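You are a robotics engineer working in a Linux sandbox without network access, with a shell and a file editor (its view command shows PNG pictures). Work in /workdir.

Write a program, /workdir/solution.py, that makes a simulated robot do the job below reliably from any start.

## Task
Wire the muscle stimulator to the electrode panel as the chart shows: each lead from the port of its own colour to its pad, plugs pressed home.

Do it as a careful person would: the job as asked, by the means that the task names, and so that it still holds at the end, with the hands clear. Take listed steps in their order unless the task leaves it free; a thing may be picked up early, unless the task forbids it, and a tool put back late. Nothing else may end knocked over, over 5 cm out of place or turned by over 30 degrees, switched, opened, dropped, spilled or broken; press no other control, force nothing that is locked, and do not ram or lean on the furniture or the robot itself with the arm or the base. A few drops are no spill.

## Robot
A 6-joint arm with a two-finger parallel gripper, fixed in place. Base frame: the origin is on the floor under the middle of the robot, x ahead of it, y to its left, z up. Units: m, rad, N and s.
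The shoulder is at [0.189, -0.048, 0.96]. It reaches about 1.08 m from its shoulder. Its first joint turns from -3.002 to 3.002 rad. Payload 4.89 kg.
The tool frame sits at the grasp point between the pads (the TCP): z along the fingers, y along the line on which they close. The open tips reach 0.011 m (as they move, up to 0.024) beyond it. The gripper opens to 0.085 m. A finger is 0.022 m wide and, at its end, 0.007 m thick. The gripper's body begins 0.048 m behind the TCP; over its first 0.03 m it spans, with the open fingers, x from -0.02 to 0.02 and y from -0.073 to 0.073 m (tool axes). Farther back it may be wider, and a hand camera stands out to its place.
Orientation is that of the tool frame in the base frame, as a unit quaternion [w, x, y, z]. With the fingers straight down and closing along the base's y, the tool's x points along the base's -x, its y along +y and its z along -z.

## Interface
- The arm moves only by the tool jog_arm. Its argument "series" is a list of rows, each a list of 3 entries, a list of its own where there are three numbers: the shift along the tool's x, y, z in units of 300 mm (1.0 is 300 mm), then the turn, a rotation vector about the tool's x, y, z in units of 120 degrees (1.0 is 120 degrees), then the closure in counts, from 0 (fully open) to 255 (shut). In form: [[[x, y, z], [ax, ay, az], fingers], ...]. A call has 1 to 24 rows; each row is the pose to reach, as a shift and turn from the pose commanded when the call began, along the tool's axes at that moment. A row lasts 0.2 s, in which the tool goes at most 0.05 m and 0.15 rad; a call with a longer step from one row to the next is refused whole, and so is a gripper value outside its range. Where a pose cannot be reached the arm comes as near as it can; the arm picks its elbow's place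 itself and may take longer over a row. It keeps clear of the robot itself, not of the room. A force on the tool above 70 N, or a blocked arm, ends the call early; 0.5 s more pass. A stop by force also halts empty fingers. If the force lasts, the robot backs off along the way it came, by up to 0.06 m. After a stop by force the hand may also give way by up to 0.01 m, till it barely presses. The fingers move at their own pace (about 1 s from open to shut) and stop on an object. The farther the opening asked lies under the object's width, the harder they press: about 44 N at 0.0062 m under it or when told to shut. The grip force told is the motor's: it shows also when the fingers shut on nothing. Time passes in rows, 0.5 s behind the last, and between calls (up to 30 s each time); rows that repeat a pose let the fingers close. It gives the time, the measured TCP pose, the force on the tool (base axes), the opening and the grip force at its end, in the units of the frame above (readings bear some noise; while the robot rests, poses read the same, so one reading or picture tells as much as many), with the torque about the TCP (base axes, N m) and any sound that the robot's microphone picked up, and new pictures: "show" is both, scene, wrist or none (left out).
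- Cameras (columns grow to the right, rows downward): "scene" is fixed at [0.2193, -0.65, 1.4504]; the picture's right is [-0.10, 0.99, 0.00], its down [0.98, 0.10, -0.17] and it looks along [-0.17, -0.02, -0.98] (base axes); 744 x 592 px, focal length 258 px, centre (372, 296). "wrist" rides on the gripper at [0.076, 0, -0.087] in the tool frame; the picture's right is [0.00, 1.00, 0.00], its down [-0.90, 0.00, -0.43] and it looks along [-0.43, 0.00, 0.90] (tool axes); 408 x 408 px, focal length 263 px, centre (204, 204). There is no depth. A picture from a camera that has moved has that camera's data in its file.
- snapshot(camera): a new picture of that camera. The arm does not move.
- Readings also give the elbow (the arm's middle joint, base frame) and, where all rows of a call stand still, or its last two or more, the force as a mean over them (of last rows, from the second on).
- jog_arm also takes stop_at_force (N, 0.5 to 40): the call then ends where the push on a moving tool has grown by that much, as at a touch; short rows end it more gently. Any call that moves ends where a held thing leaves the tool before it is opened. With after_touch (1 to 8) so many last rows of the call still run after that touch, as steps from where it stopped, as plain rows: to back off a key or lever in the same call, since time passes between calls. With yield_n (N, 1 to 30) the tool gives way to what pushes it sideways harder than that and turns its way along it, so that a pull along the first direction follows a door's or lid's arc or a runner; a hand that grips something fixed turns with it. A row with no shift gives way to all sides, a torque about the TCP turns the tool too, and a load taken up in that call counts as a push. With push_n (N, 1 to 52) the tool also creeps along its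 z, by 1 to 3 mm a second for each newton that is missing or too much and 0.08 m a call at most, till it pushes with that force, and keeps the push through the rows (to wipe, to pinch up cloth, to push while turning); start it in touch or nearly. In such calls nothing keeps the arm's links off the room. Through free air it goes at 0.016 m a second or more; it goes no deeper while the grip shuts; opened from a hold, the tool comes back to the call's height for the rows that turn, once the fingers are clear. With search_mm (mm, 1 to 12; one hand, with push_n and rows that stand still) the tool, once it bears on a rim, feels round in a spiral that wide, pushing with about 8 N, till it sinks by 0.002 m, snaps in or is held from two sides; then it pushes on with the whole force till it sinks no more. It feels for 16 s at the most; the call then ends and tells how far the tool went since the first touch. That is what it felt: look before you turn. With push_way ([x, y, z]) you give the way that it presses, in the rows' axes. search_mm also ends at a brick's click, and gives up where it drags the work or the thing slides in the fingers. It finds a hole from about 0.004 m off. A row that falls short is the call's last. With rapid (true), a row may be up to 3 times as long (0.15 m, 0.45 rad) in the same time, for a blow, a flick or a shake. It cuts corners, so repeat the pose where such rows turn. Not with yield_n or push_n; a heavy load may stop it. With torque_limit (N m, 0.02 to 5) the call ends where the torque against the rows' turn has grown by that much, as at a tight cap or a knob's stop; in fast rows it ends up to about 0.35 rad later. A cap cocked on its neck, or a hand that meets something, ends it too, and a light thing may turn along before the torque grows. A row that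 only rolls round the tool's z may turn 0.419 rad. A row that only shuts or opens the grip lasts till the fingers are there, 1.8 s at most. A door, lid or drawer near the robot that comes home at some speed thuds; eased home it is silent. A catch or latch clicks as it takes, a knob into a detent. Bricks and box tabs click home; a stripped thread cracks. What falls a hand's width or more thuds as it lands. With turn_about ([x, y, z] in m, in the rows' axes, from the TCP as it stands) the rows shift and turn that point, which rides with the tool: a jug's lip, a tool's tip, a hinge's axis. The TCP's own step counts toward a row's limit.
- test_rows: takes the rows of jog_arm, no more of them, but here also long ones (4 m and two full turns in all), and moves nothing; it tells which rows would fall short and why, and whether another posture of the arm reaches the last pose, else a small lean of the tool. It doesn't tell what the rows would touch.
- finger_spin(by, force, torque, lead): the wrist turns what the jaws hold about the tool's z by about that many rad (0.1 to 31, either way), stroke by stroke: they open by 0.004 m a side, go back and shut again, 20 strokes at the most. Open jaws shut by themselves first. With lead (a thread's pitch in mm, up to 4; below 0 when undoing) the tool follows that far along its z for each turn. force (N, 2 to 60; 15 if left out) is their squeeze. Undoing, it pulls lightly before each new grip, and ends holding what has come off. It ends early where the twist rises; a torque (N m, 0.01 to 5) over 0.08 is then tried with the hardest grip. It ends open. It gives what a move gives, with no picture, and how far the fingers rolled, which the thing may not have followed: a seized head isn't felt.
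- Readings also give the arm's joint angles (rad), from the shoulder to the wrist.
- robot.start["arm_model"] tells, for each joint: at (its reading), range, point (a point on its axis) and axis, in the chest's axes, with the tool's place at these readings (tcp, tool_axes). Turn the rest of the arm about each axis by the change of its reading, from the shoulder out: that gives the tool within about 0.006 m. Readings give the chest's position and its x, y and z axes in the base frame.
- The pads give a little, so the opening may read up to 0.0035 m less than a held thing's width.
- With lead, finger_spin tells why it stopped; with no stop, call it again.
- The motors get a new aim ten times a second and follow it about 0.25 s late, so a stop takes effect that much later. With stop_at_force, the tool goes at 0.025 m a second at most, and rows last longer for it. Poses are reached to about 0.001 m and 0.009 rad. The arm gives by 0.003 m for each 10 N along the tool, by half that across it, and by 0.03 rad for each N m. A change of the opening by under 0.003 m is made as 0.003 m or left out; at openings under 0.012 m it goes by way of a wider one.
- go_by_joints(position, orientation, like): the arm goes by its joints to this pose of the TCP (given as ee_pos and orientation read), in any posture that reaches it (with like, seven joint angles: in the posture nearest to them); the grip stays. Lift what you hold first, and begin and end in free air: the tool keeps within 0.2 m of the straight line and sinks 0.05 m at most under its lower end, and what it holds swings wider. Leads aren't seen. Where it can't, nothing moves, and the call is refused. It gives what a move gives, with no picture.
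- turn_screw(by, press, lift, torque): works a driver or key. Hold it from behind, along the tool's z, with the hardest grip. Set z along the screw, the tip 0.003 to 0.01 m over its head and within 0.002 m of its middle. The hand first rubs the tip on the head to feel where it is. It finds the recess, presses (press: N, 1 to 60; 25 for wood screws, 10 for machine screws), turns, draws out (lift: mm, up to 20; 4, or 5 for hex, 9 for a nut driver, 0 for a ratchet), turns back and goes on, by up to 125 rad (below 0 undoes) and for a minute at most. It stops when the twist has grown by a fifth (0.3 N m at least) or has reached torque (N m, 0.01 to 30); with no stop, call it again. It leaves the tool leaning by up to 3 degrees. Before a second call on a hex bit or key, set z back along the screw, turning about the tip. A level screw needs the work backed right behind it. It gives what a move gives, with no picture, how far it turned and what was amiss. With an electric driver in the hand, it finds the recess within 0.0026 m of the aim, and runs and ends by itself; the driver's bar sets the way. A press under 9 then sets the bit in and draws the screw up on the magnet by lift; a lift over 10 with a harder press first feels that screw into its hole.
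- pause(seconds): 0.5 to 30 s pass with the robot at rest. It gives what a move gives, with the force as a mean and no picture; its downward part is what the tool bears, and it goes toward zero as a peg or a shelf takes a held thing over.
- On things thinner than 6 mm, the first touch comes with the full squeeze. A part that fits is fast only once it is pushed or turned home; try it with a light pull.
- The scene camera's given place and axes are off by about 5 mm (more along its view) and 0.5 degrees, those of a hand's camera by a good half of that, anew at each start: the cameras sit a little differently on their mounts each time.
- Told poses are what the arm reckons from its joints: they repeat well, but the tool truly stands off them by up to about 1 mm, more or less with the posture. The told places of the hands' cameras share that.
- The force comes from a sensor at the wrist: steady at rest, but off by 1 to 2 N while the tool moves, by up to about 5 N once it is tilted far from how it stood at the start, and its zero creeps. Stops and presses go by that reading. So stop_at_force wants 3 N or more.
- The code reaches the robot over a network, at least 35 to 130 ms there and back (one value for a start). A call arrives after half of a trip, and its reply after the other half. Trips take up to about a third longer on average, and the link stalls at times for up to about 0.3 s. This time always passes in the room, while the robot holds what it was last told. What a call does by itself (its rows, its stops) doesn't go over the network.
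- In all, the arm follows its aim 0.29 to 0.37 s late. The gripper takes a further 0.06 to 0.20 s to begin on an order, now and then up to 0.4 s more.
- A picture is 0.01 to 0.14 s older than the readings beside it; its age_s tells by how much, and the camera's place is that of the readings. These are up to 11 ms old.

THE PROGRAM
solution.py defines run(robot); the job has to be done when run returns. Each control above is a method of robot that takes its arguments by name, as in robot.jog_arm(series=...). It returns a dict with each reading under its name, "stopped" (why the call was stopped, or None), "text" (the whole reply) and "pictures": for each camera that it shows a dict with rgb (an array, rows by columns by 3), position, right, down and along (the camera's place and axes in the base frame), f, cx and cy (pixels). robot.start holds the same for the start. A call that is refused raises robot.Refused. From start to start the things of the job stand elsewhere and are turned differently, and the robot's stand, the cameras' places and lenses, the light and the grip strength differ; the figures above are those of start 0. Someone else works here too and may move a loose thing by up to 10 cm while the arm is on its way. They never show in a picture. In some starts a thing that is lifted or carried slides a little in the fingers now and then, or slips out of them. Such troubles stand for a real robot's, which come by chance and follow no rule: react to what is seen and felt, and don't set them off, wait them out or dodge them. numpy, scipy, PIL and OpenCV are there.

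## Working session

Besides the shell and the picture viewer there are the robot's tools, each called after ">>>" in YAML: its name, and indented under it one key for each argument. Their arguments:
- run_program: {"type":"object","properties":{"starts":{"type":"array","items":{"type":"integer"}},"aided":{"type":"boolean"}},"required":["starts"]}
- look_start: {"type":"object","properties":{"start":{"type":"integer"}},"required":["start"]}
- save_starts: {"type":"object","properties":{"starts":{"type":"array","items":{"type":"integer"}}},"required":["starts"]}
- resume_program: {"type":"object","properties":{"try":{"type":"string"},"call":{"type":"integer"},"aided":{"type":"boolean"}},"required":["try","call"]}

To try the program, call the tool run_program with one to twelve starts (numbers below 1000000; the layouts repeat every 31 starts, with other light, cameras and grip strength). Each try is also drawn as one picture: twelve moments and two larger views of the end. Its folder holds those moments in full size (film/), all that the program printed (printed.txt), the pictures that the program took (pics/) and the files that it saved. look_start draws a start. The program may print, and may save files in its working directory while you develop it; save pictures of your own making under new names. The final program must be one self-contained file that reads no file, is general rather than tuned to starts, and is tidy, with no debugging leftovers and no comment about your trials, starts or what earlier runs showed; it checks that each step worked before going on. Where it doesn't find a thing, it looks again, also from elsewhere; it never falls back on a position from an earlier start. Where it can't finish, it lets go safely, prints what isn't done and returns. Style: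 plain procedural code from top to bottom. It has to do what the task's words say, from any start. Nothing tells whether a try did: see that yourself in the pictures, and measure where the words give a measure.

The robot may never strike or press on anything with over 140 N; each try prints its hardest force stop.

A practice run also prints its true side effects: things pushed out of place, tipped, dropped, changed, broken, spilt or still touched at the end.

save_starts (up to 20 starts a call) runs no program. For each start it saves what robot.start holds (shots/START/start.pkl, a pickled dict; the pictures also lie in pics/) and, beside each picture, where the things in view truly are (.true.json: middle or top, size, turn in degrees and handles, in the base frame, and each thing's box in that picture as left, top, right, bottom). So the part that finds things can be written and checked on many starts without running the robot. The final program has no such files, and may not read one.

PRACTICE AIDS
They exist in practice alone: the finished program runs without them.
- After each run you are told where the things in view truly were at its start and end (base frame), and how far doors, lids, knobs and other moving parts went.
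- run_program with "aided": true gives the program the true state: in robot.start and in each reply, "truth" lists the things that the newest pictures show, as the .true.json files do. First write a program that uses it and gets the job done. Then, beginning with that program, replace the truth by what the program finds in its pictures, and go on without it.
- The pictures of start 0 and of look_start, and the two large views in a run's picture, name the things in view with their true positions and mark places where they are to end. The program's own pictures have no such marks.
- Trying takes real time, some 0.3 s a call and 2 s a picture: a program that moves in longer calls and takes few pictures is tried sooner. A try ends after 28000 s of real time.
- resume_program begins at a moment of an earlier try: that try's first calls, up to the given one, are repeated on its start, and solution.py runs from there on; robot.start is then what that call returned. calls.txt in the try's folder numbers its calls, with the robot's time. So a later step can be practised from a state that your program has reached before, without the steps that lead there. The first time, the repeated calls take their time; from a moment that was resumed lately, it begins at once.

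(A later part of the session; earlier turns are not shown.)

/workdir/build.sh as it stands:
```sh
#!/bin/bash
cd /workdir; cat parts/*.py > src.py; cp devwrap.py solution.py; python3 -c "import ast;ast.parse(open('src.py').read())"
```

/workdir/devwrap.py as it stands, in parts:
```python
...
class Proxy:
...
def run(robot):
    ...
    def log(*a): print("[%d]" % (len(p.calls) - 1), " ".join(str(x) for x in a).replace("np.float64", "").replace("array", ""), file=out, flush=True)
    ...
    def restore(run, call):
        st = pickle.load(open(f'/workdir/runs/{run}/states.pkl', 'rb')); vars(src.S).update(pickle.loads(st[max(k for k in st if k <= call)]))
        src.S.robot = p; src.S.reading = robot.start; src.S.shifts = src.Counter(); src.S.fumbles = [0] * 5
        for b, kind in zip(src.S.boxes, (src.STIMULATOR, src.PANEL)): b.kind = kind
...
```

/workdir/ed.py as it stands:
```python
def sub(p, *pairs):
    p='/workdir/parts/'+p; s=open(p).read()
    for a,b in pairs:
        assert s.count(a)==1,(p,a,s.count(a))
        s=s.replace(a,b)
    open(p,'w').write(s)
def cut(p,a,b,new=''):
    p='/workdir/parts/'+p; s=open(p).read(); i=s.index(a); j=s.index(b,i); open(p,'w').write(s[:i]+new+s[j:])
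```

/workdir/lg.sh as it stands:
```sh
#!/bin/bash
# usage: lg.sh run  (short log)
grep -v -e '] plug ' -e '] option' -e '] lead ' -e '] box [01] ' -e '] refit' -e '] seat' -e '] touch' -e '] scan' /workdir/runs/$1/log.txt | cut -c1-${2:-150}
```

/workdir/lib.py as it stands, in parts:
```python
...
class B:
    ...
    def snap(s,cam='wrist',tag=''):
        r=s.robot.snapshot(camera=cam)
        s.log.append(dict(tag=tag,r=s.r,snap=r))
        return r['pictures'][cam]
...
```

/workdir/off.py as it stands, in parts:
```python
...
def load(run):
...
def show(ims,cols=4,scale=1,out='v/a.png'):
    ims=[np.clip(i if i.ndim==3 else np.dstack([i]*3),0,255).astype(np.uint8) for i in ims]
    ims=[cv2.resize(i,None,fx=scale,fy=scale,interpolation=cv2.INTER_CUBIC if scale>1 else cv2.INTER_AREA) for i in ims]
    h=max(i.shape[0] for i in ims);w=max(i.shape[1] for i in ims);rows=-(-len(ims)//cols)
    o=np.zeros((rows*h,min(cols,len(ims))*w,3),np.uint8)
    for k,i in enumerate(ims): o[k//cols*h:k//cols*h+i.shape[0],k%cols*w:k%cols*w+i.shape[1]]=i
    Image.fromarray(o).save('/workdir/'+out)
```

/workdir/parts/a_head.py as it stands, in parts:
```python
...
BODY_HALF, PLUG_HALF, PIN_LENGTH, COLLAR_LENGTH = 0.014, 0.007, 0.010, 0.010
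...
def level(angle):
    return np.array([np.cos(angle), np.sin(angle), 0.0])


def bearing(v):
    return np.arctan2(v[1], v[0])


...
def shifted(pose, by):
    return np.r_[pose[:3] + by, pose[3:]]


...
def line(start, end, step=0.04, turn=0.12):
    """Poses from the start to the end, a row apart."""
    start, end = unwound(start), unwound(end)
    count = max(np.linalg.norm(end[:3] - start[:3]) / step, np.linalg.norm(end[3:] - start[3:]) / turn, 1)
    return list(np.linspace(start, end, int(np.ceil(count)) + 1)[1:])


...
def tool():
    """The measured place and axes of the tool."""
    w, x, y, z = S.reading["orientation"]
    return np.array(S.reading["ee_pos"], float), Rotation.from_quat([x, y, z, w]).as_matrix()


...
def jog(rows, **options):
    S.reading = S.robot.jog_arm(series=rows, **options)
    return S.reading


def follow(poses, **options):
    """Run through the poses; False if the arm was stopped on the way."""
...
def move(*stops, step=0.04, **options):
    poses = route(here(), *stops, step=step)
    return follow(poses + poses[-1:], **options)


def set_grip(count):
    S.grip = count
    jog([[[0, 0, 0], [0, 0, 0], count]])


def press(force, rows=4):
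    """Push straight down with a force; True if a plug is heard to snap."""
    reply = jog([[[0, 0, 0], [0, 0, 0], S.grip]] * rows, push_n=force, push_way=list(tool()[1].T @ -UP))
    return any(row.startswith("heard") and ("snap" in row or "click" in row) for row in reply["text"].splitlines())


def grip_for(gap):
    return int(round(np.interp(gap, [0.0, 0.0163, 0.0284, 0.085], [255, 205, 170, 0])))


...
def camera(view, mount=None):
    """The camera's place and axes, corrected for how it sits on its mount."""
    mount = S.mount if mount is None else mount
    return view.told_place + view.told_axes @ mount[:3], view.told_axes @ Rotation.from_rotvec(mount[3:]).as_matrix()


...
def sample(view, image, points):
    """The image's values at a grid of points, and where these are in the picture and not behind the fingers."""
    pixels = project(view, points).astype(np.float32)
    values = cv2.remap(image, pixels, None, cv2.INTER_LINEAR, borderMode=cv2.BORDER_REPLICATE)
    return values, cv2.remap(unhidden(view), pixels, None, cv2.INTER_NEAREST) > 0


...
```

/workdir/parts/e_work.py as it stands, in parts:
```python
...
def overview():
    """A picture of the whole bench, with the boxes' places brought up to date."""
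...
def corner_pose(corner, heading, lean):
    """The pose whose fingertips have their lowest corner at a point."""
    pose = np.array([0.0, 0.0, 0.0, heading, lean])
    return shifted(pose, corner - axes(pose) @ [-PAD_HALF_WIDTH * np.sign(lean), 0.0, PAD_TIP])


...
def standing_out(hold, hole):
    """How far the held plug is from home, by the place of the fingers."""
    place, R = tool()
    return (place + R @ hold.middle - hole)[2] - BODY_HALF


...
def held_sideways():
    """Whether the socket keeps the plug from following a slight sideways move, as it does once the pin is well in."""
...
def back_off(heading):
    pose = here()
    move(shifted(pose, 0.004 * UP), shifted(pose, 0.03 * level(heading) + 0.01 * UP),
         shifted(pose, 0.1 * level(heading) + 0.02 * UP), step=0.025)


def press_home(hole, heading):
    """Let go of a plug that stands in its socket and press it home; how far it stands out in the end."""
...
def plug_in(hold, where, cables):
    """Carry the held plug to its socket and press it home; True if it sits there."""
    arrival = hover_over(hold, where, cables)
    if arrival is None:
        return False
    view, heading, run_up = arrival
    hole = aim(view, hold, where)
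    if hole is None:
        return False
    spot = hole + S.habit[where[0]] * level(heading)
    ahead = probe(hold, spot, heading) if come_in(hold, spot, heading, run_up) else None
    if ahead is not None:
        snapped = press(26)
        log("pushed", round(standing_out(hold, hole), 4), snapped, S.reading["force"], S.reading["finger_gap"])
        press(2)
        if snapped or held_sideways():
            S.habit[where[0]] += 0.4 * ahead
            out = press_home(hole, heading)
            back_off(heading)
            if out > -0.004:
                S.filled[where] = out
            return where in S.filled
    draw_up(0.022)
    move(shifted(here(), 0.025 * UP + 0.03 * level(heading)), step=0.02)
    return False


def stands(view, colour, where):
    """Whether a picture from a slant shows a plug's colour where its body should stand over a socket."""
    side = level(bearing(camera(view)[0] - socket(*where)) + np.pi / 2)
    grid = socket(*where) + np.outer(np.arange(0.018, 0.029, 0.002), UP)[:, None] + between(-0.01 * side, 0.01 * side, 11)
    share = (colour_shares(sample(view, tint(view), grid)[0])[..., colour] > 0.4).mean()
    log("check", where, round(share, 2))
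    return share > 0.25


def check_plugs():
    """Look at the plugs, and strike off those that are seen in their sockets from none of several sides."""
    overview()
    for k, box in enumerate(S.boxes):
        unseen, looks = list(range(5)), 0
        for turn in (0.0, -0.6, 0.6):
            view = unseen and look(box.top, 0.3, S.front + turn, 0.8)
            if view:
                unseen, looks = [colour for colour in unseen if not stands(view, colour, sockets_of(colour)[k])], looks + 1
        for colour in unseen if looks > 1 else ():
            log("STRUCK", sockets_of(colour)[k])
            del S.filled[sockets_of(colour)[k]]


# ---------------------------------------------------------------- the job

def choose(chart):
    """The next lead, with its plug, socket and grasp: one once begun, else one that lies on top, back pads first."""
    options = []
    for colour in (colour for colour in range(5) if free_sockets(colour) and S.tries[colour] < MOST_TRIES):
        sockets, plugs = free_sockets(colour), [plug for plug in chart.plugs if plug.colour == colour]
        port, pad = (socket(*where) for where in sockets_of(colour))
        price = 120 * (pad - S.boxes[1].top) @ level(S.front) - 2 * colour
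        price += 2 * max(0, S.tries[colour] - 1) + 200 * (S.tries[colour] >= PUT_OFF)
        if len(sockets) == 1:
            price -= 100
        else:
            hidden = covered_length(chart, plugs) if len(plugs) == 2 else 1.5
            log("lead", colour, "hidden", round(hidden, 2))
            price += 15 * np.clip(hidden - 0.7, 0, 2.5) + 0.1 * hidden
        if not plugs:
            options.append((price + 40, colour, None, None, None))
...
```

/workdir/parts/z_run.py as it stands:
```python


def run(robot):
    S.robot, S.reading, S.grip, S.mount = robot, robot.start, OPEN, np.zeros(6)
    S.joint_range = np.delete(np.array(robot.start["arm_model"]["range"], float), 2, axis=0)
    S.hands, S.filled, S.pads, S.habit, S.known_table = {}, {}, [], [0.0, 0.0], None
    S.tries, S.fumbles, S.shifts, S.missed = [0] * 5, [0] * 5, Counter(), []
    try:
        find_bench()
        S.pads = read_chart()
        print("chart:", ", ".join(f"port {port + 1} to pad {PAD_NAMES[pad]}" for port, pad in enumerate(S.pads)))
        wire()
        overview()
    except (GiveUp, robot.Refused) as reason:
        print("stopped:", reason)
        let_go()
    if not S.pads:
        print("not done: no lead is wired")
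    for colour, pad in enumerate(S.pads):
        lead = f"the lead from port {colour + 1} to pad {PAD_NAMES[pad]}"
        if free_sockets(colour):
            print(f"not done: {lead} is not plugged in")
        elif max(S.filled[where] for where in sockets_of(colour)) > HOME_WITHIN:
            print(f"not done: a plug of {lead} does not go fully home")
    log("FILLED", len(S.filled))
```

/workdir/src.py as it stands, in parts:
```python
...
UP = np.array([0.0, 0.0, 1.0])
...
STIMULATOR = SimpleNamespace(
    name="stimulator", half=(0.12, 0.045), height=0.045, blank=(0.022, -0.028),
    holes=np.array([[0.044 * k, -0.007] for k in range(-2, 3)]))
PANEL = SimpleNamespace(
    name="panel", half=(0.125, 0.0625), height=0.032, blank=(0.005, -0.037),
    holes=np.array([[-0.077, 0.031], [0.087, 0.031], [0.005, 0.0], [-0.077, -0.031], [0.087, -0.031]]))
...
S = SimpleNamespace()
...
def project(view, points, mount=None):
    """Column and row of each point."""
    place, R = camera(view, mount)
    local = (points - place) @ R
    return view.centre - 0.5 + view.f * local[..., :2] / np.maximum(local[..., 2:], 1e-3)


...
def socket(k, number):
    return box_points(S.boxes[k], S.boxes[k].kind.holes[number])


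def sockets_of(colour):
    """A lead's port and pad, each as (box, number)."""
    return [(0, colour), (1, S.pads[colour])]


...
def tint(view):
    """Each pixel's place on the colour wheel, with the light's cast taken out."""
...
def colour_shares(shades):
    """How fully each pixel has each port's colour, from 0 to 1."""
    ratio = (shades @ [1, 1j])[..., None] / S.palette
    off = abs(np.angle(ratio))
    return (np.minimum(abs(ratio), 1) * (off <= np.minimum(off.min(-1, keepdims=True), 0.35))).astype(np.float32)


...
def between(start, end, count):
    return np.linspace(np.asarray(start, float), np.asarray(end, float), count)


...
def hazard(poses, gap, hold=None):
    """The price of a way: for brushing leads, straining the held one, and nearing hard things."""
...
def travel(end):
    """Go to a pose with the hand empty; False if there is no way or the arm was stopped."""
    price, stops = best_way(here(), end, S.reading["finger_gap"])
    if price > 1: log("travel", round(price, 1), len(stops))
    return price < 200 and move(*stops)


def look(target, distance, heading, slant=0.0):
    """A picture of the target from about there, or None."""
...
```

```bash
cd /workdir && ./lg.sh 044_start172 150 | grep -v -E "\] (gap|collar|loaded|pushed|means)" | head -120; cat tr.py; python3 tr.py 044_start172 0 540 green | cut -c1-150 | tail -30
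```

```text
[9] CHOICE 3 (0, 3) (0.785, (0.027), 0.0, 0.0022, (0.0))
[11] TILT [ 0.8541 -0.422   0.7482] 0.0 (([ 0.8555, -0.4219,  0.7458]), (0.0), (0.32), (0.11))
[23] approach -3.9 turn 0.0 run-up 0.0 2
[26] hover [-0.0005  0.      0.    ] slide 0.0 0.09 [-0.0045  0.      0.0243]
[29] probe 0 0 0.0048 [-5.1, 1.3, 13.4]
[38] home 0.0003 [-0.4, -2.4, 5.3] 0.0075
[45] CHOICE 3 (1, 4) (0.785, (0.021), 0.0, 0.0022, (0.6))
[57] approach 0.2 turn 0.0 run-up 0.0 2
[59] hover [-0.0003 -0.0005  0.    ] slide 0.0015 0.1 [-0.0039  0.      0.024 ]
[62] probe 0 0 0.0062 [0.0, -1.1, 11.8]
[71] home 0.0004 [2.1, -0.8, 5.3] 0.0075
[82] CHOICE 2 (0, 2) (0.785, (0.027), 0.0, 0.0022, (0.0))
[94] approach 4.7 turn 0.0 run-up 0.0 2
[97] hover [-0.0004 -0.0003  0.    ] slide 0.0015 0.09 [-0.003   0.      0.0244]
[100] probe 0 0 0.006 [-3.4, -1.4, 12.1]
[109] home 0.0004 [-1.6, 0.5, 7.0] 0.0075
[116] CHOICE 2 (1, 0) (0.7, (0.027), 0.0, 0.0022, (0.8))
[128] approach 54.2 turn 0.8 run-up 0.0 2
[130] hover [-0.0005 -0.0004  0.    ] slide 0.0045 0.11 [-0.0001  0.      0.0267]
[133] probe 0 0 0.0051 [-1.7, -1.8, 12.7]
[142] home 0.0005 [0.8, -1.1, 6.2] 0.0072
[153] CHOICE 4 (0, 4) (0.785, (0.027), 0.0, 0.0022, (0.0))
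[156] travel 6.0 3
[165] approach -0.0 turn 0.0 run-up 0.015 2
[168] FOULED -0.44
[168] approach 9.4 turn 0.2 run-up 0.015 2
[170] FOULED -0.26
[170] approach 15.3 turn 0.4 run-up 0.015 2
[172] hover [-0.0003 -0.0002  0.    ] slide 0.001 0.1 [-0.0035  0.      0.0248]
[174] swept [ 0.0001 -0.0001  0.0003  0.0011 -0.0046] [0.7, -1.1, 0.7] None
[176] probe 0 0 0.0047 [-0.8, -1.4, 13.7]
[185] home 0.0003 [0.6, -1.7, 5.2] 0.0075
[192] CHOICE 4 (1, 1) None
[194] TILT [ 0.4271 -0.5125  0.7525] -0.45 (([ 0.4272, -0.5126,  0.7543]), (-0.53), (-0.42), (0.12))
[194] shift 4 plan_pin_lift namespace(lean=0.01, along=(0.03212730538504271), gap=(0.0125), skew=0.0, width=0.003, lift=0.0012, price=(4.8195221507742
[204] place [ 0.0003  0.0498 -0.0007  0.221   0.    ]
[213] CHOICE 4 (1, 1) (0.61, (0.032), 0.18, 0.0022, (5.8))
[215] TILT [ 0.4246 -0.4666  0.7469] -0.01 (([ 0.4246, -0.4664,  0.7492]), (-0.24), (-0.28), (0.1))
[227] approach 8.7 turn 1.2 run-up 0.0 4
[230] hover [ 0.     -0.0003  0.    ] slide 0.001 0.1 [-0.0032  0.      0.0244]
[233] probe 0 0 0.0054 [0.4, 1.7, 13.3]
[242] home 0.0004 [1.2, -2.2, 6.5] 0.0081
[249] check (0, 0) 0.62
[249] check (0, 1) 0.62
[249] check (0, 2) 0.64
[249] check (0, 3) 0.64
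[249] check (0, 4) 0.83
[251] check (1, 3) 0.17
[251] check (1, 2) 0.42
[251] check (1, 0) 0.79
[251] check (1, 4) 0.76
[251] check (1, 1) 0.32
[253] check (1, 3) 0.06
[255] check (1, 3) 0.06
[255] STRUCK (1, 3)
[264] LOOK AGAIN
[264] travel 3.3 3
[274] CHOICE 0 None None
[276] HAUL 0 [(([ 0.7072, -0.6977,  0.7458]), (-2.863125025293917))] None
[285] LOOK AGAIN
[285] travel 3.3 1
[287] travel 1.0 3
[295] CHOICE 0 None None
[297] HAUL 0 [(([ 0.7072, -0.6979,  0.7458]), (-2.893836507521891))] None
[306] LOOK AGAIN
[306] travel 3.3 3
[316] CHOICE 0 None None
[318] HAUL 0 [(([ 0.7087, -0.6974,  0.7458]), (-2.890642140433211))] None
[327] LOOK AGAIN
[327] travel 3.3 3
[337] CHOICE 0 None None
[339] HAUL 0 [(([ 0.7095, -0.697 ,  0.7458]), (-2.8743064478313687))] None
[348] LOOK AGAIN
[348] travel 3.3 3
[358] CHOICE 0 None None
[360] HAUL 0 [(([ 0.6959, -0.701 ,  0.7458]), (-3.0228952870196095))] None
[369] LOOK AGAIN
[369] travel 3.3 3
[379] CHOICE 0 None None
[381] HAUL 0 [(([ 0.7086, -0.6976,  0.7458]), (-2.897292939471532))] None
[390] LOOK AGAIN
[390] travel 3.3 1
[400] CHOICE 0 None None
[402] HAUL 0 [(([ 0.7072, -0.6972,  0.7458]), (-2.8494314250363244))] None
[411] LOOK AGAIN
[411] travel 3.3 3
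[413] travel 1.0 3
[421] CHOICE 0 (1, 3) (0.785, (0.027), 0.0, 0.0022, (0.1))
[423] TILT [ 0.4871 -0.5566  0.7904] 1.38 (([ 0.486 , -0.5549,  0.7917]), (1.38), (-3.5), (0.38))
[423] travel 2.9 3
[426] travel 2.6 3
[429] PLUG HAS GONE
[430] FAILED
[440] LOOK AGAIN
[440] travel 3.3 1
[442] travel 1.0 3
[450] CHOICE 0 None None
[452] HAUL 0 [(([ 0.7087, -0.6978,  0.7458]), (-2.9008180497542204))] None
[461] LOOK AGAIN
[461] travel 3.3 1
[471] CHOICE 0 None None
[473] HAUL 0 [(([ 0.7104, -0.697 ,  0.7458]), (-2.867660445310075))] None
[482] LOOK AGAIN
[482] travel 3.3 3
[492] CHOICE 0 None None
[494] HAUL 0 [(([ 0.7104, -0.6969,  0.7458]), (-2.895750669977601))] None
[503] LOOK AGAIN
[503] travel 3.3 3
[513] CHOICE 0 None None
[515] HAUL 0 [(([ 0.7075, -0.6976,  0.7458]), (-2.893459674112607))] None
[524] LOOK AGAIN
[524] travel 3.3 3
[534] NO CHOICE
[534] FILLED 9
[534] real time 1050 cpu 98
from off import *
import sys
run,a,b,col=sys.argv[1],int(sys.argv[2]),int(sys.argv[3]),sys.argv[4]
calls,V=load(run)
for i in range(a,b+1):
    n,k,r=calls[i]
    if 'ee_pos' in r: S.reading=r
    elif i>a: pass
    place,R=tool(); ts=[t for t in r.get('truth',[]) if col+' plug' in t['name']]
    t=min(ts,key=lambda t:np.linalg.norm(np.array(t['centre'])-place)) if ts else None
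    print(i,n[:4],{x:(y if x!='series' else len(y)) for x,y in k.items() if x not in('push_way','camera')},here().round(3),'F',r.get('force'),'gap',r.get('finger_gap'),t and (t['centre'],t.get('tilt'),((np.array(t['centre'])-place)@R*1000).round(0)),[l for l in r['text'].splitlines() if l.startswith('heard')],(r.get('stopped') or '')[:50])
505 snap {} [ 0.64  -0.628  0.973  1.823  0.071] F None gap None ([0.769, -0.619, 0.799], 1, array([-36., 126., 173.])) [] 
506 jog_ {'series': 16} [ 0.452 -0.653  0.967  1.516  0.228] F [1.4, -0.9, -0.3] gap 0.0852 ([0.485, -0.555, 0.788], 2, array([ 56.,  28., 197.])) [] 
507 snap {} [ 0.452 -0.653  0.967  1.516  0.228] F None gap None ([0.485, -0.555, 0.788], 2, array([ 56.,  28., 197.])) [] 
508 jog_ {'series': 6} [ 0.273 -0.643  0.967  1.516  0.225] F [1.4, -0.7, -0.8] gap 0.0852 ([0.485, -0.555, 0.788], 2, array([ 57., 207., 197.])) [] 
509 snap {} [ 0.273 -0.643  0.967  1.516  0.225] F None gap None ([0.485, -0.555, 0.788], 2, array([ 57., 207., 197.])) [] 
510 jog_ {'series': 7} [ 0.193 -0.44   0.966  1.523  0.22 ] F [1.4, -0.8, -0.3] gap 0.0852 ([0.485, -0.555, 0.788], 2, array([-138.,  296.,  153.])) [
511 snap {} [ 0.193 -0.44   0.966  1.523  0.22 ] F None gap None ([0.485, -0.555, 0.788], 2, array([-138.,  296.,  153.])) [] 
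512 jog_ {'series': 11} [ 0.555 -0.408  0.967  1.517  0.226] F [0.5, -1.0, 0.2] gap 0.0852 ([0.485, -0.555, 0.788], 2, array([-187.,  -62.,  141.])) [
513 snap {} [ 0.555 -0.408  0.967  1.517  0.226] F None gap None ([0.485, -0.555, 0.788], 2, array([-187.,  -62.,  141.])) [] 
514 jog_ {'series': 17} [ 0.71  -0.661  0.947  1.519 -0.222] F [1.1, -1.3, 1.1] gap 0.0852 ([0.769, -0.619, 0.799], 1, array([ 77.,  57., 134.])) [] 
515 snap {} [ 0.71  -0.661  0.947  1.519 -0.222] F None gap None ([0.769, -0.619, 0.799], 1, array([ 77.,  57., 134.])) [] 
516 jog_ {'series': 1} [ 0.71  -0.661  0.947  1.521 -0.223] F [1.0, -1.5, 1.3] gap 0.0852 ([0.769, -0.619, 0.799], 1, array([ 76.,  57., 135.])) [] 
517 jog_ {'series': 9} [ 0.547 -0.558  1.157  1.518  0.224] F [1.6, -0.4, 0.1] gap 0.0852 ([0.485, -0.555, 0.788], 2, array([-82., -61., 360.])) [] 
518 snap {} [ 0.547 -0.558  1.157  1.518  0.224] F None gap None ([0.485, -0.555, 0.788], 2, array([-82., -61., 360.])) [] 
519 jog_ {'series': 9} [ 0.353 -0.468  0.967  1.52   0.226] F [1.2, -1.4, 0.4] gap 0.0852 ([0.485, -0.555, 0.788], 2, array([-118.,  135.,  157.])) []
520 snap {} [ 0.353 -0.468  0.967  1.52   0.226] F None gap None ([0.485, -0.555, 0.788], 2, array([-118.,  135.,  157.])) [] 
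521 jog_ {'series': 6} [ 0.552 -0.478  0.967  1.52   0.228] F [1.7, -1.1, -0.3] gap 0.0852 ([0.485, -0.555, 0.788], 2, array([-119.,  -61.,  156.])) [
522 snap {} [ 0.552 -0.478  0.967  1.52   0.228] F None gap None ([0.485, -0.555, 0.788], 2, array([-119.,  -61.,  156.])) [] 
523 jog_ {'series': 7} [ 0.752 -0.487  0.967  1.521  0.223] F [1.9, -0.4, -0.1] gap 0.0852 ([0.769, -0.619, 0.799], 1, array([-165.,   23.,  135.])) [
524 snap {} [ 0.752 -0.487  0.967  1.521  0.223] F None gap None ([0.769, -0.619, 0.799], 1, array([-165.,   23.,  135.])) [] 
525 jog_ {'series': 14} [ 0.639 -0.628  0.973  1.816  0.072] F [0.6, -0.8, 0.0] gap 0.0852 ([0.769, -0.619, 0.799], 1, array([-35., 128., 172.])) [] 
526 snap {} [ 0.639 -0.628  0.973  1.816  0.072] F None gap None ([0.769, -0.619, 0.799], 1, array([-35., 128., 172.])) [] 
527 jog_ {'series': 16} [ 0.454 -0.654  0.967  1.524  0.228] F [1.3, -1.2, 0.1] gap 0.0852 ([0.485, -0.555, 0.788], 2, array([ 57.,  27., 197.])) [] 
528 snap {} [ 0.454 -0.654  0.967  1.524  0.228] F None gap None ([0.485, -0.555, 0.788], 2, array([ 57.,  27., 197.])) [] 
529 jog_ {'series': 6} [ 0.273 -0.643  0.968  1.524  0.227] F [1.7, -0.5, 0.2] gap 0.0852 ([0.485, -0.555, 0.788], 2, array([ 55., 208., 197.])) [] 
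530 snap {} [ 0.273 -0.643  0.968  1.524  0.227] F None gap None ([0.485, -0.555, 0.788], 2, array([ 55., 208., 197.])) [] 
531 jog_ {'series': 7} [ 0.195 -0.44   0.965  1.515  0.218] F [1.6, -0.1, -0.2] gap 0.0852 ([0.485, -0.555, 0.788], 2, array([-135.,  296.,  152.])) [
532 snap {} [ 0.195 -0.44   0.965  1.515  0.218] F None gap None ([0.485, -0.555, 0.788], 2, array([-135.,  296.,  152.])) [] 
533 jog_ {'series': 11} [ 0.556 -0.408  0.967  1.516  0.224] F [1.7, -1.1, -0.2] gap 0.0852 ([0.485, -0.555, 0.788], 2, array([-186.,  -62.,  141.])) 
534 snap {} [ 0.556 -0.408  0.967  1.516  0.224] F None gap None ([0.485, -0.555, 0.788], 2, array([-186.,  -62.,  141.])) [] Traceback (most recent call last):
  File "/workdir/tr.py", line 6, in <module>
    n,k,r=calls[i]
          ~~~~~^^^
IndexError: list index out of range
```

View /workdir/runs/044_start172/film.png

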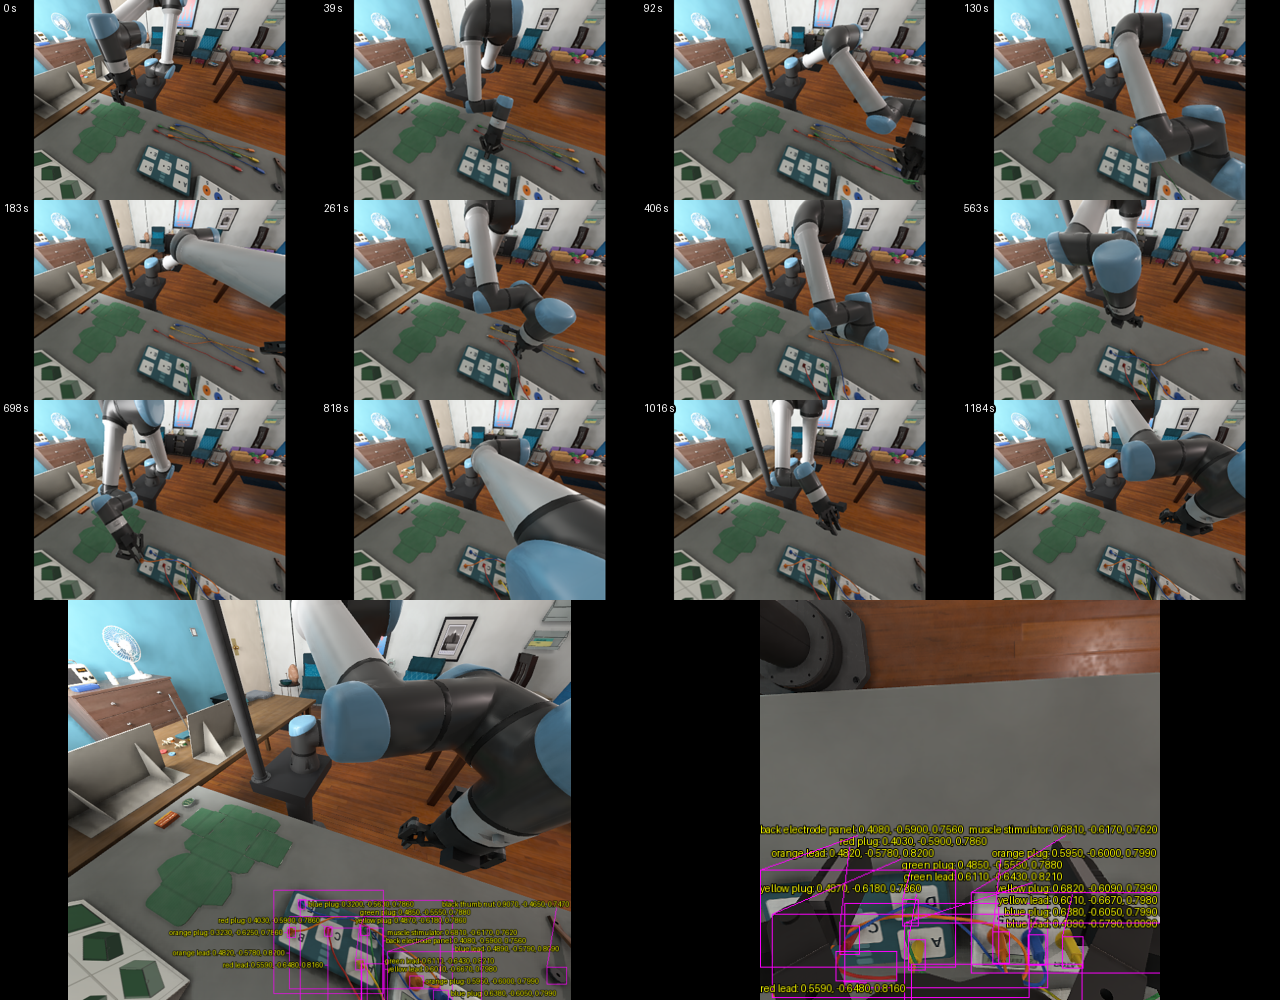

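```bash
cd /workdir && python3 - <<'E'
from off import *
calls,V=load('044_start172'); st=pickle.load(open('runs/044_start172/states.pkl','rb')); vars(S).update(pickle.loads(st[max(k for k in st if k<250)]))
for b,kind in zip(S.boxes,(STIMULATOR,PANEL)): b.kind=kind
print(S.palette,abs(S.palette),np.degrees(np.angle(S.palette)), socket(1,3), socket(1,1))
ims=[]
for i in (251,253,255):
    v=V[i]; p=project(v,socket(1,3)+0.02*UP).astype(int)
    im=v.rgb[max(p[1]-60,0):p[1]+60,max(p[0]-60,0):p[0]+60]; ims.append(cv2.resize(np.clip(255*(im/255)**0.7,0,255),(408,408),interpolation=cv2.INTER_CUBIC))
    t=tint(v)[p[1]-2:p[1]+3,p[0]-2:p[0]+3]@[1,1j]; print(v.rgb[p[1],p[0]],abs(t).mean(),np.degrees(np.angle(t)).round())
ims+=[np.clip(255*(V[i].rgb/255)**0.7,0,255) for i in (251,253,255)]
show(ims,3,1)
last=None
for i,(n,k,r) in enumerate(calls):
    for t in r.get('truth') or []:
        if t['name']=='green plug' and t['centre'][0]<0.55 and (t['centre'],t.get('tilt'))!=last: last=(t['centre'],t.get('tilt')); print(i,last)
E
python3 - <<'E'
import pickle
calls=pickle.load(open('/workdir/runs/042_start172/calls.pkl','rb')); last=None
for i,(n,k,r) in enumerate(calls[:520]):
    for t in r.get('truth') or []:
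        if t['name']=='green plug' and t['centre'][0]<0.55 and i>80 and (t['centre'],t.get('tilt'))!=last: last=(t['centre'],t.get('tilt')); print(i,last)
E
sed -n '/^\[8[0-9]\]/,/^\[101\]/p' runs/042_start172/log.txt | cut -c1-130 | head -20
```

```text
[-0.2873+0.3417j  0.6511+0.025j   0.4406+0.5151j -0.4323-0.3907j  0.5751+0.2555j] [0.4465 0.6516 0.6779 0.5826 0.6293] [ 130.0536    2.196    49.4545 -137.8948   23.9528] [ 0.4845 -0.5555  0.771 ] [ 0.3237 -0.6254  0.771 ]
[28. 51. 25.] 0.39842470612080594 [[155. 144. 137. 135. 133.]
 [135. 132. 131. 130. 130.]
 [117. 117. 118. 119. 120.]
 [ 76.  79.  83.  88.  88.]
 [ 41.  42.  45.  48.  49.]]
[81. 82. 42.] 0.44024782187868555 [[133. 130. 124. 114.  97.]
 [126. 118. 103.  81.  59.]
 [107.  87.  65.  48.  37.]
 [ 71.  51.  39.  32.  28.]
 [ 43.  34.  29.  27.  25.]]
[52. 35. 17.] 0.4285385693811747 [[-135. -140. -144. -149. -156.]
 [ -80. -114. -155. -179.  167.]
 [  19.   23.   30.   42.   64.]
 [  22.   23.   26.   28.   35.]
 [  23.   23.   24.   24.   27.]]
0 ([0.484, -0.556, 0.787], 3)
71 ([0.484, -0.556, 0.787], 2)
132 ([0.484, -0.556, 0.787], 3)
133 ([0.485, -0.556, 0.787], 3)
134 ([0.485, -0.556, 0.787], 4)
136 ([0.486, -0.554, 0.787], 9)
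137 ([0.485, -0.555, 0.787], 4)
143 ([0.485, -0.555, 0.788], 4)
144 ([0.485, -0.555, 0.788], 3)
232 ([0.485, -0.555, 0.788], 2)
81 ([0.46, -0.42, 0.748], 90)
83 ([0.46, -0.419, 0.808], 90)
84 ([0.485, -0.556, 0.841], 1)
86 ([0.485, -0.556, 0.801], 1)
87 ([0.484, -0.556, 0.799], 1)
88 ([0.484, -0.557, 0.791], 5)
89 ([0.484, -0.558, 0.791], 7)
93 ([0.484, -0.557, 0.791], 4)
98 ([0.484, -0.557, 0.787], 4)
100 ([0.484, -0.556, 0.787], 3)
293 ([0.483, -0.557, 0.787], 5)
295 ([0.483, -0.557, 0.787], 4)
301 ([0.485, -0.558, 0.788], 4)
302 ([0.484, -0.559, 0.787], 7)
307 ([0.484, -0.559, 0.787], 5)
308 ([0.484, -0.558, 0.787], 4)
363 ([0.484, -0.558, 0.787], 3)
390 ([0.485, -0.558, 0.787], 4)
392 ([0.486, -0.558, 0.787], 5)
393 ([0.486, -0.557, 0.787], 5)
395 ([0.488, -0.556, 0.787], 9)
396 ([0.486, -0.557, 0.788], 4)
400 ([0.486, -0.557, 0.788], 3)
504 ([0.485, -0.557, 0.788], 3)
508 ([0.485, -0.557, 0.788], 2)
[80] gap 0.0168 33.5 [1.3, -0.5, -0.3]
[82] FLATTENED 0.0168 -0.0001
[82] seat [-0.0055 -0.      0.0266] 0.783
[83] approach 0.2 turn 0.0 run-up 0.0 2
[85] hover [-0.0004 -0.0002  0.    ] slide 0.0005 0.13 [-0.0055  0.      0.0266]
[88] probe 0 0 0.005 [1.5, -0.6, 12.8]
[89] pushed 0.0042 False [1.7, 0.0, 23.5] 0.0144
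[91] sideways 0.0005 [-3.8, -0.6, 4.7]
[96] touch 0.0049 0.0099
[97] collar 0.0069 [-0.4, -2.4, 2.5]
[98] loaded 0.0007 [-1.9, 1.9, 26.3] 0.0069
[99] home 0.0009 [0.6, 0.5, 5.7] 0.0069
[104] box 0 (0.84, ([0.0003, 0.0001, 0.    ]), (-0.0), [1, 2, 3, 4])
[104] box 1 (0.88, ([0.0001, 0.0002, 0.    ]), (-0.001), [1, 2, 4])
[110] plug [(1, ([ 0.7524, -0.4565,  0.7459]), (6.24), (-0.0), (-0.06), (0.09)), (1, ([ 0.2906, -0.4318,  0.7461]), (3.07), (-0.0)
[110] plug [(2, ([ 0.3872, -0.3735,  0.7465]), (3.12), (0.0), (-0.12), (0.1)), (2, ([ 0.845 , -0.3796,  0.7466]), (6.23), (-0.0), 
[110] plug [(3, ([ 0.8546, -0.4221,  0.7471]), (6.12), (0.0), (0.06), (0.1)), (3, ([ 0.4137, -0.3364,  0.7463]), (3.42), (0.0), (-
[110] plug [(4, ([ 0.3972, -0.4321,  0.7462]), (3.05), (0.0), (0.04), (0.11)), (4, ([ 0.8412, -0.3321,  0.7461]), (6.47), (-0.0), 
[110] lead 1 hidden 0.05
[110] option 1 -2.1 namespace(lean=0.785, along=0, gap=(0.027), skew=0.0, width=0.014, lift=0.0022, price=(0.0))
```

View /workdir/v/a.png

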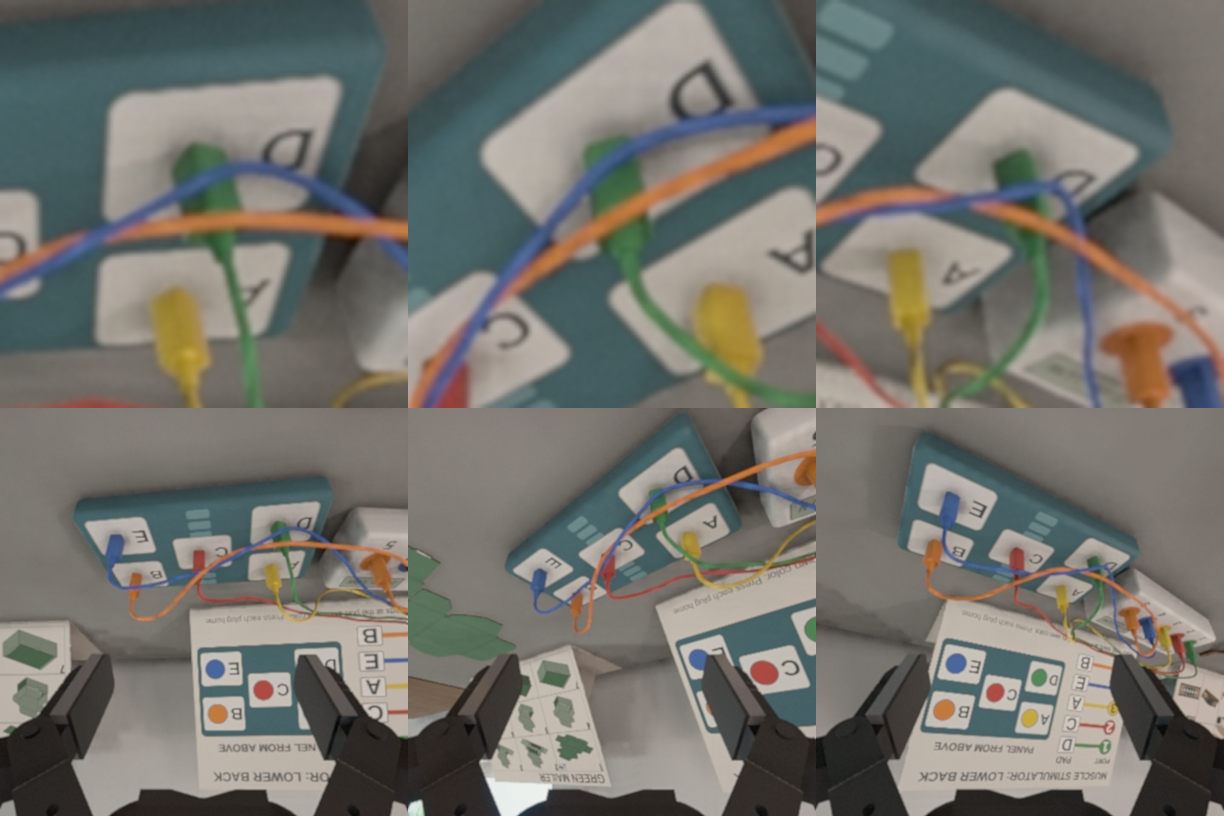

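```bash
cd /workdir && cat > snaps.py <<'E'
import sys,glob,pickle,re,os,numpy as np
names=['green','red','yellow','blue','orange']; n=0; from collections import Counter; C=Counter()
for a in sys.argv[1:]:
  for d in sorted(glob.glob('/workdir/runs/%s*'%a)):
    if not os.path.exists(d+'/calls.pkl'): continue
    calls=pickle.load(open(d+'/calls.pkl','rb')); L=open(d+'/log.txt').read().splitlines()
    for j,l in enumerate(L):
        m=re.match(r'\[(\d+)\] CHOICE (\d) \((\d), (\d)\)',l)
        if m: ch=[int(x) for x in m.groups()]
        m=re.match(r'\[(\d+)\] pushed (\S+) (\S+)',l)
        if m:
            i=int(m.group(1)); homes=[]
            for l2 in L[j+1:]:
                if re.search(r'\] (box|CHOICE|FAILED)',l2): break
                m2=re.match(r'\[(\d+)\] (home|loaded|touch) (\S+)',l2)
                if m2: homes.append((int(m2.group(1)),m2.group(2),float(m2.group(3))))
            if not homes: continue
            e=homes[-1][0]; sn=[k-i for k in range(i-3,e+2) if 'heard: snap' in calls[k][2].get('text','')]
            p=np.array(calls[e][2]['ee_pos']); fin=None; worst=0
            for nn,kk,r in calls[e+2:]:
                for t in r.get('truth') or []:
                    if t['name']==names[ch[1]]+' plug' and np.linalg.norm((t['centre']-p)[:2])<0.03: fin=(round(t['centre'][2]-0.786-0.013*(ch[2]==0),3),t.get('tilt')); worst=max(worst,t.get('tilt') or 0)
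            C[(bool(sn),fin and fin[0],fin and min(fin[1] or 0,3))]+=1
            if not sn or (fin and (fin[0]>0.0015 or (fin[1] or 0)>2)): print(d.split('/')[-1],i,ch[1:],m.group(2),sn,[h[2] for h in homes],fin,worst)
for k in sorted(C,key=str): print(k,C[k])
E
python3 snaps.py 028 031 034 038 042
```

```text
028_start23 200 [0, 0, 0] 0.0013 [0] [0.0002, 0.0001, 0.0002] (0.001, 3) 5
028_start23 233 [0, 1, 3] 0.0008 [0] [0.0004, -0.0001, 0.0002] (0.002, 1) 11
028_start23 304 [2, 1, 0] 0.0033 [9] [0.0027, 0.0003, 0.003, 0.0032, 0.0012, 0.003, 0.0029, 0.0007, 0.0027, 0.003, 0.0009, 0.0028, 0.0028, 0.0013, 0.0027] (0.003, 2) 2
031_start35 426 [1, 1, 2] 0.0047 [] [-0.0066, -0.0066] (0.054, 20) 27
031_start40 333 [0, 1, 3] -0.0003 [0] [0.0002, -0.0003, 0.0001] (0.001, 3) 7
031_start45 230 [2, 0, 2] 0.0055 [] [-0.0075, -0.0075] (0.007, 22) 27
031_start45 696 [2, 0, 2] 0.0059 [] [-0.0071, -0.0071] None 0
034_start114 163 [3, 1, 4] -0.0029 [0] [0.0002, -0.0002, -0.0] (0.001, 3) 6
038_start126 161 [3, 1, 4] 0.0007 [0] [0.0007, 0.0002, 0.0004] (0.001, 4) 8
042_start129 122 [2, 0, 2] -0.0003 [0] [0.0003, -0.0001, 0.0002] (0.004, 3) 19
042_start129 157 [2, 1, 0] 0.0009 [0] [0.0028, 0.0016, 0.0018, 0.0029, 0.0, 0.0003] (0.083, 15) 24
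042_start129 205 [3, 0, 3] -0.0005 [0] [-0.0, -0.0001, -0.0] (0.001, 3) 6
042_start129 238 [3, 1, 4] 0.001 [0] [0.0005, 0.0003, 0.0005] (0.001, 11) 16
042_start129 277 [1, 0, 1] -0.0008 [0] [0.0001, -0.0001, 0.0001] (0.001, 4) 4
042_start129 312 [1, 1, 2] 0.0008 [0] [0.0002, -0.0002, 0.0001] (0.001, 3) 16
042_start133 157 [2, 1, 0] 0.002 [0] [0.0019, 0.0004, 0.0007] (0.002, 2) 8
042_start172 89 [0, 1, 3] 0.0042 [9] [0.0049, 0.0007, 0.0009] (0.002, 3) 9
042_start172 222 [4, 0, 4] 0.0022 [49] [0.0033, 0.0023, 0.0026, 0.0027, 0.002, 0.0024, 0.0028, 0.002, 0.0023, 0.0026, 0.002, 0.0025, 0.0029, 0.0017, 0.0026] (0.1, 45) 45
042_start172 1098 [0, 1, 3] 0.0043 [] [0.0059, 0.0048, 0.0051, 0.0011, -0.0081, -0.0047] (0.001, 3) 6
042_start172 1206 [0, 1, 3] 0.0049 [19] [0.006, 0.0041, 0.0043, 0.0053, 0.0007, 0.0008] (0.001, 3) 3
(False, 0.001, 3) 1
(False, 0.007, 3) 1
(False, 0.054, 3) 1
(False, None, None) 1
(True, 0.0, 0) 313
(True, 0.0, 1) 115
(True, 0.0, 2) 9
(True, 0.001, 1) 5
(True, 0.001, 2) 6
(True, 0.001, 3) 9
(True, 0.002, 1) 1
(True, 0.002, 2) 1
(True, 0.002, 3) 1
(True, 0.003, 2) 1
(True, 0.004, 3) 1
(True, 0.083, 3) 1
(True, 0.1, 3) 1
(True, None, None) 8
```

```bash
cd /workdir && python3 - <<'E'
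from ed import *
cut('e_work.py','def stands(view, colour, where):','# ---------------------------------------------------------------- the job','''def stands(view, colour, where):
    """Whether a picture from a slant shows a plug's colour over its socket, as far as no other lead is in front."""
    side = level(bearing(camera(view)[0] - socket(*where)) + np.pi / 2)
    grid = socket(*where) + np.outer(np.arange(0.018, 0.029, 0.002), UP)[:, None] + between(-0.01 * side, 0.01 * side, 11)
    coloured = colour_shares(sample(view, tint(view), grid)[0]) > 0.4
    log("check", where, round(coloured[..., colour].mean(), 2), round((~coloured.any(-1)).mean(), 2))
    return coloured[..., colour].mean() > 0.1 + 0.25 * (~coloured.any(-1)).mean()


def press_again(where):
    """Feel whether a plug still stands in its socket: press it home if it does, and strike it off if not."""
    def way_in(heading):
        top = corner_pose(hole + (2 * BODY_HALF + 0.009) * UP, heading, -np.pi / 4)
        return line(shifted(top, 0.06 * level(heading) + 0.02 * UP), top, 0.015)

    hole, out = socket(*where), S.filled.pop(where)
    heading = min(S.front + np.arange(-1.4, 1.41, 0.2), key=lambda way: hazard(way_in(way), 0.022) + 3 * abs(way - S.front))
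    set_grip(grip_for(0.022))
    log("AGAIN", where, round(heading - S.front, 2), round(hazard(way_in(heading), 0.022), 1))
    if travel(way_in(heading)[0]):
        if move(way_in(heading)[-1], stop_at_force=8):
            out = press_home(hole, heading)
        back_off(heading)
    if out > -0.004:
        S.filled[where] = out


def check_plugs():
    """Look at the plugs from the front, and feel those that do not show; all of them if one was heard to come out."""
    overview()
    for k, box in enumerate(S.boxes):
        doubted = list(range(5))
        for turn, slant in () if S.heard["pop"] else ((0.0, 0.8), (-0.5, 1.0), (0.5, 0.7)):
            view = doubted and look(box.top, 0.3, S.front + turn, slant)
            doubted = [colour for colour in doubted if not (view and stands(view, colour, sockets_of(colour)[k]))]
        for colour in doubted:
            press_again(sockets_of(colour)[k])
    S.heard.clear()


''')
sub('a_head.py',('''    S.reading = S.robot.jog_arm(series=rows, **options)
    return S.reading
''','''    S.reading = S.robot.jog_arm(series=rows, **options)
    sounds = " ".join(row for row in S.reading["text"].splitlines() if row.startswith("heard"))
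    S.heard.update(sound for sound in ("snap", "pop") if sound in sounds)
    return S.reading
'''),
('''    """Push straight down with a force; True if a plug is heard to snap."""
    reply = jog([[[0, 0, 0], [0, 0, 0], S.grip]] * rows, push_n=force, push_way=list(tool()[1].T @ -UP))
    return any(row.startswith("heard") and ("snap" in row or "click" in row) for row in reply["text"].splitlines())
''','''    """Push straight down with a force."""
    jog([[[0, 0, 0], [0, 0, 0], S.grip]] * rows, push_n=force, push_way=list(tool()[1].T @ -UP))
'''))
sub('e_work.py',('''        snapped = press(26)
        log("pushed", round(standing_out(hold, hole), 4), snapped, S.reading["force"], S.reading["finger_gap"])
        press(2)
        if snapped or held_sideways():''','''        press(26)
        log("pushed", round(standing_out(hold, hole), 4), S.heard["snap"] > snaps, S.reading["force"], S.reading["finger_gap"])
        press(2)
        if S.heard["snap"] > snaps or held_sideways():'''),
('''    spot = hole + S.habit[where[0]] * level(heading)
''','''    spot, snaps = hole + S.habit[where[0]] * level(heading), S.heard["snap"]
'''),
('''            if out > -0.004:
                S.filled[where] = out
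            return where in S.filled''','''            if out > -0.004 or S.heard["snap"] > snaps:
                S.filled[where] = out
            return where in S.filled'''))
sub('z_run.py',('S.shifts, S.missed = [0] * 5, [0] * 5, Counter(), []','S.shifts, S.heard, S.missed = [0] * 5, [0] * 5, Counter(), Counter(), []'))
s=open('devwrap.py').read()
s=s.replace("src.S.fumbles = [0] * 5","src.S.fumbles = [0] * 5; src.S.heard = src.Counter(); src.S.filled = {k: getattr(v, 'out', v) for k, v in src.S.filled.items()}")
open('devwrap.py','w').write(s)
E
./build.sh; python3 -c "
import pickle
print(sorted(pickle.load(open('runs/044_start172/states.pkl','rb')))[:12])"; grep -n "" runs/044_start172/calls.txt | sed -n '434,440p' | cut -c1-100; wc -l runs/044_start172/calls.txt
cat > exp_on.py <<'E'
restore("044_start172", 210); S.filled[(1,1)] = 0.0
check_plugs(); log("FILLED", len(S.filled))
S.heard["pop"] = 1
check_plugs(); log("FILLED", len(S.filled)); overview()
E
```

```text
[0, 40, 73, 111, 144, 187, 208, 255, 276, 297, 318, 339]
434:434 715.6 s jog_arm
435:435 717.1 s jog_arm
436:436 718.8 s jog_arm
437:437 720.9 s jog_arm
438:438 722.6 s jog_arm
439:439 726.4 s jog_arm
440:440 726.4 s snapshot
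727 runs/044_start172/calls.txt
```

>>> resume_program:
  try: "044_start172"
  call: 437
  aided: true

```text
start 172: the program ran to its end; ended at 941 s after 141 calls; force stops 0; side effects: none; picture: runs/045_start172/film.png
truly, at the start (base frame, m): blue lead middle [0.633, -0.366, 0.744]; blue plug middle [0.855, -0.422, 0.747], turned 111.0 degrees; blue plug middle [0.413, -0.337, 0.747], turned 130.0 degrees; yellow lead middle [0.616, -0.367, 0.744]; yellow plug middle [0.846, -0.379, 0.747], turned -91.0 degrees; yellow plug middle [0.386, -0.373, 0.747], turned 112.0 degrees; green lead middle [0.533, -0.392, 0.744]; green plug middle [0.765, -0.388, 0.747], turned -175.0 degrees; green plug middle [0.302, -0.391, 0.747], turned 177.0 degrees; orange lead middle [0.615, -0.377, 0.744]; orange plug middle [0.841, -0.331, 0.747], turned 122.0 degrees; orange plug middle [0.389, -0.428, 0.747], turned -81.0 degrees; red lead middle [0.521, -0.445, 0.743]; red plug middle [0.752, -0.457, 0.747], turned 171.0 degrees; red plug middle [0.289, -0.432, 0.747], turned -169.0 degrees; green mailer left wall top middle [0.13, -0.441, 0.741], turned to 0.0 degrees (shut 90.0, open 0.0)
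truly, at the end (base frame, m): blue lead middle [0.486, -0.579, 0.803]; blue plug middle [0.639, -0.605, 0.8], turned -94.0 degrees; blue plug middle [0.32, -0.564, 0.786], turned 89.0 degrees; yellow lead middle [0.598, -0.668, 0.797]; yellow plug middle [0.487, -0.617, 0.786], turned 132.0 degrees; green lead middle [0.605, -0.64, 0.822]; green plug middle [0.484, -0.556, 0.786], turned 68.0 degrees; orange lead middle [0.473, -0.574, 0.806]; orange plug middle [0.594, -0.6, 0.799], turned -71.0 degrees; orange plug middle [0.272, -0.59, 0.768], turned 89.0 degrees; red lead middle [0.561, -0.647, 0.812]; red plug middle [0.403, -0.59, 0.786], turned 85.0 degrees; back electrode panel middle [0.408, -0.59, 0.756], turned -177.0 degrees; green mailer left inner wall middle [0.164, -0.441, 0.741], turned to 0.0 degrees (shut 90.0, open 0.0); green mailer left wall top middle [0.13, -0.441, 0.741], turned to 0.0 degrees (shut 90.0, open 0.0); green mailer left outer wall middle [0.095, -0.441, 0.741], turned to -0.0 degrees (shut 90.0, open 0.0)
truly, parts that move: green mailer left wall top turns from 90 (shut) to 0 (open) degrees: 0 at the start, 0 to 0 on the way, 0 at the end; green mailer left inner wall turns from 90 (shut) to 0 (open) degrees: 0 at the start, 0 to 0 on the way, 0 at the end; green mailer left outer wall turns from 90 (shut) to 0 (open) degrees: -0 at the start, -0 to -0 on the way, -0 at the end; green mailer left back ear turns from 90 (shut) to 0 (open) degrees: 0 at the start, 0 to 0 on the way, 0 at the end; green mailer left front ear turns from 90 (shut) to 0 (open) degrees: -0 at the start, -0 to -0 on the way, -0 at the end; green mailer left lid wing turns from 90 (shut) to 0 (open) degrees: 0 at the start, 0 to 0 on the way, 0 at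 the end
^^^^^^^^^^^
  File "<string>", line 4, in <module>
  File "/workdir/runs/045_start172/src_used.py", line 1625, in check_plugs
    press_again(sockets_of(colour)[k])
    ~~~~~~~~~~~^^^^^^^^^^^^^^^^^^^^^^^
  File "/workdir/runs/045_start172/src_used.py", line 1604, in press_again
    hole, out = socket(*where), S.filled.pop(where)
                                ~~~~~~~~~~~~^^^^^^^
KeyError: (1, 1)
```

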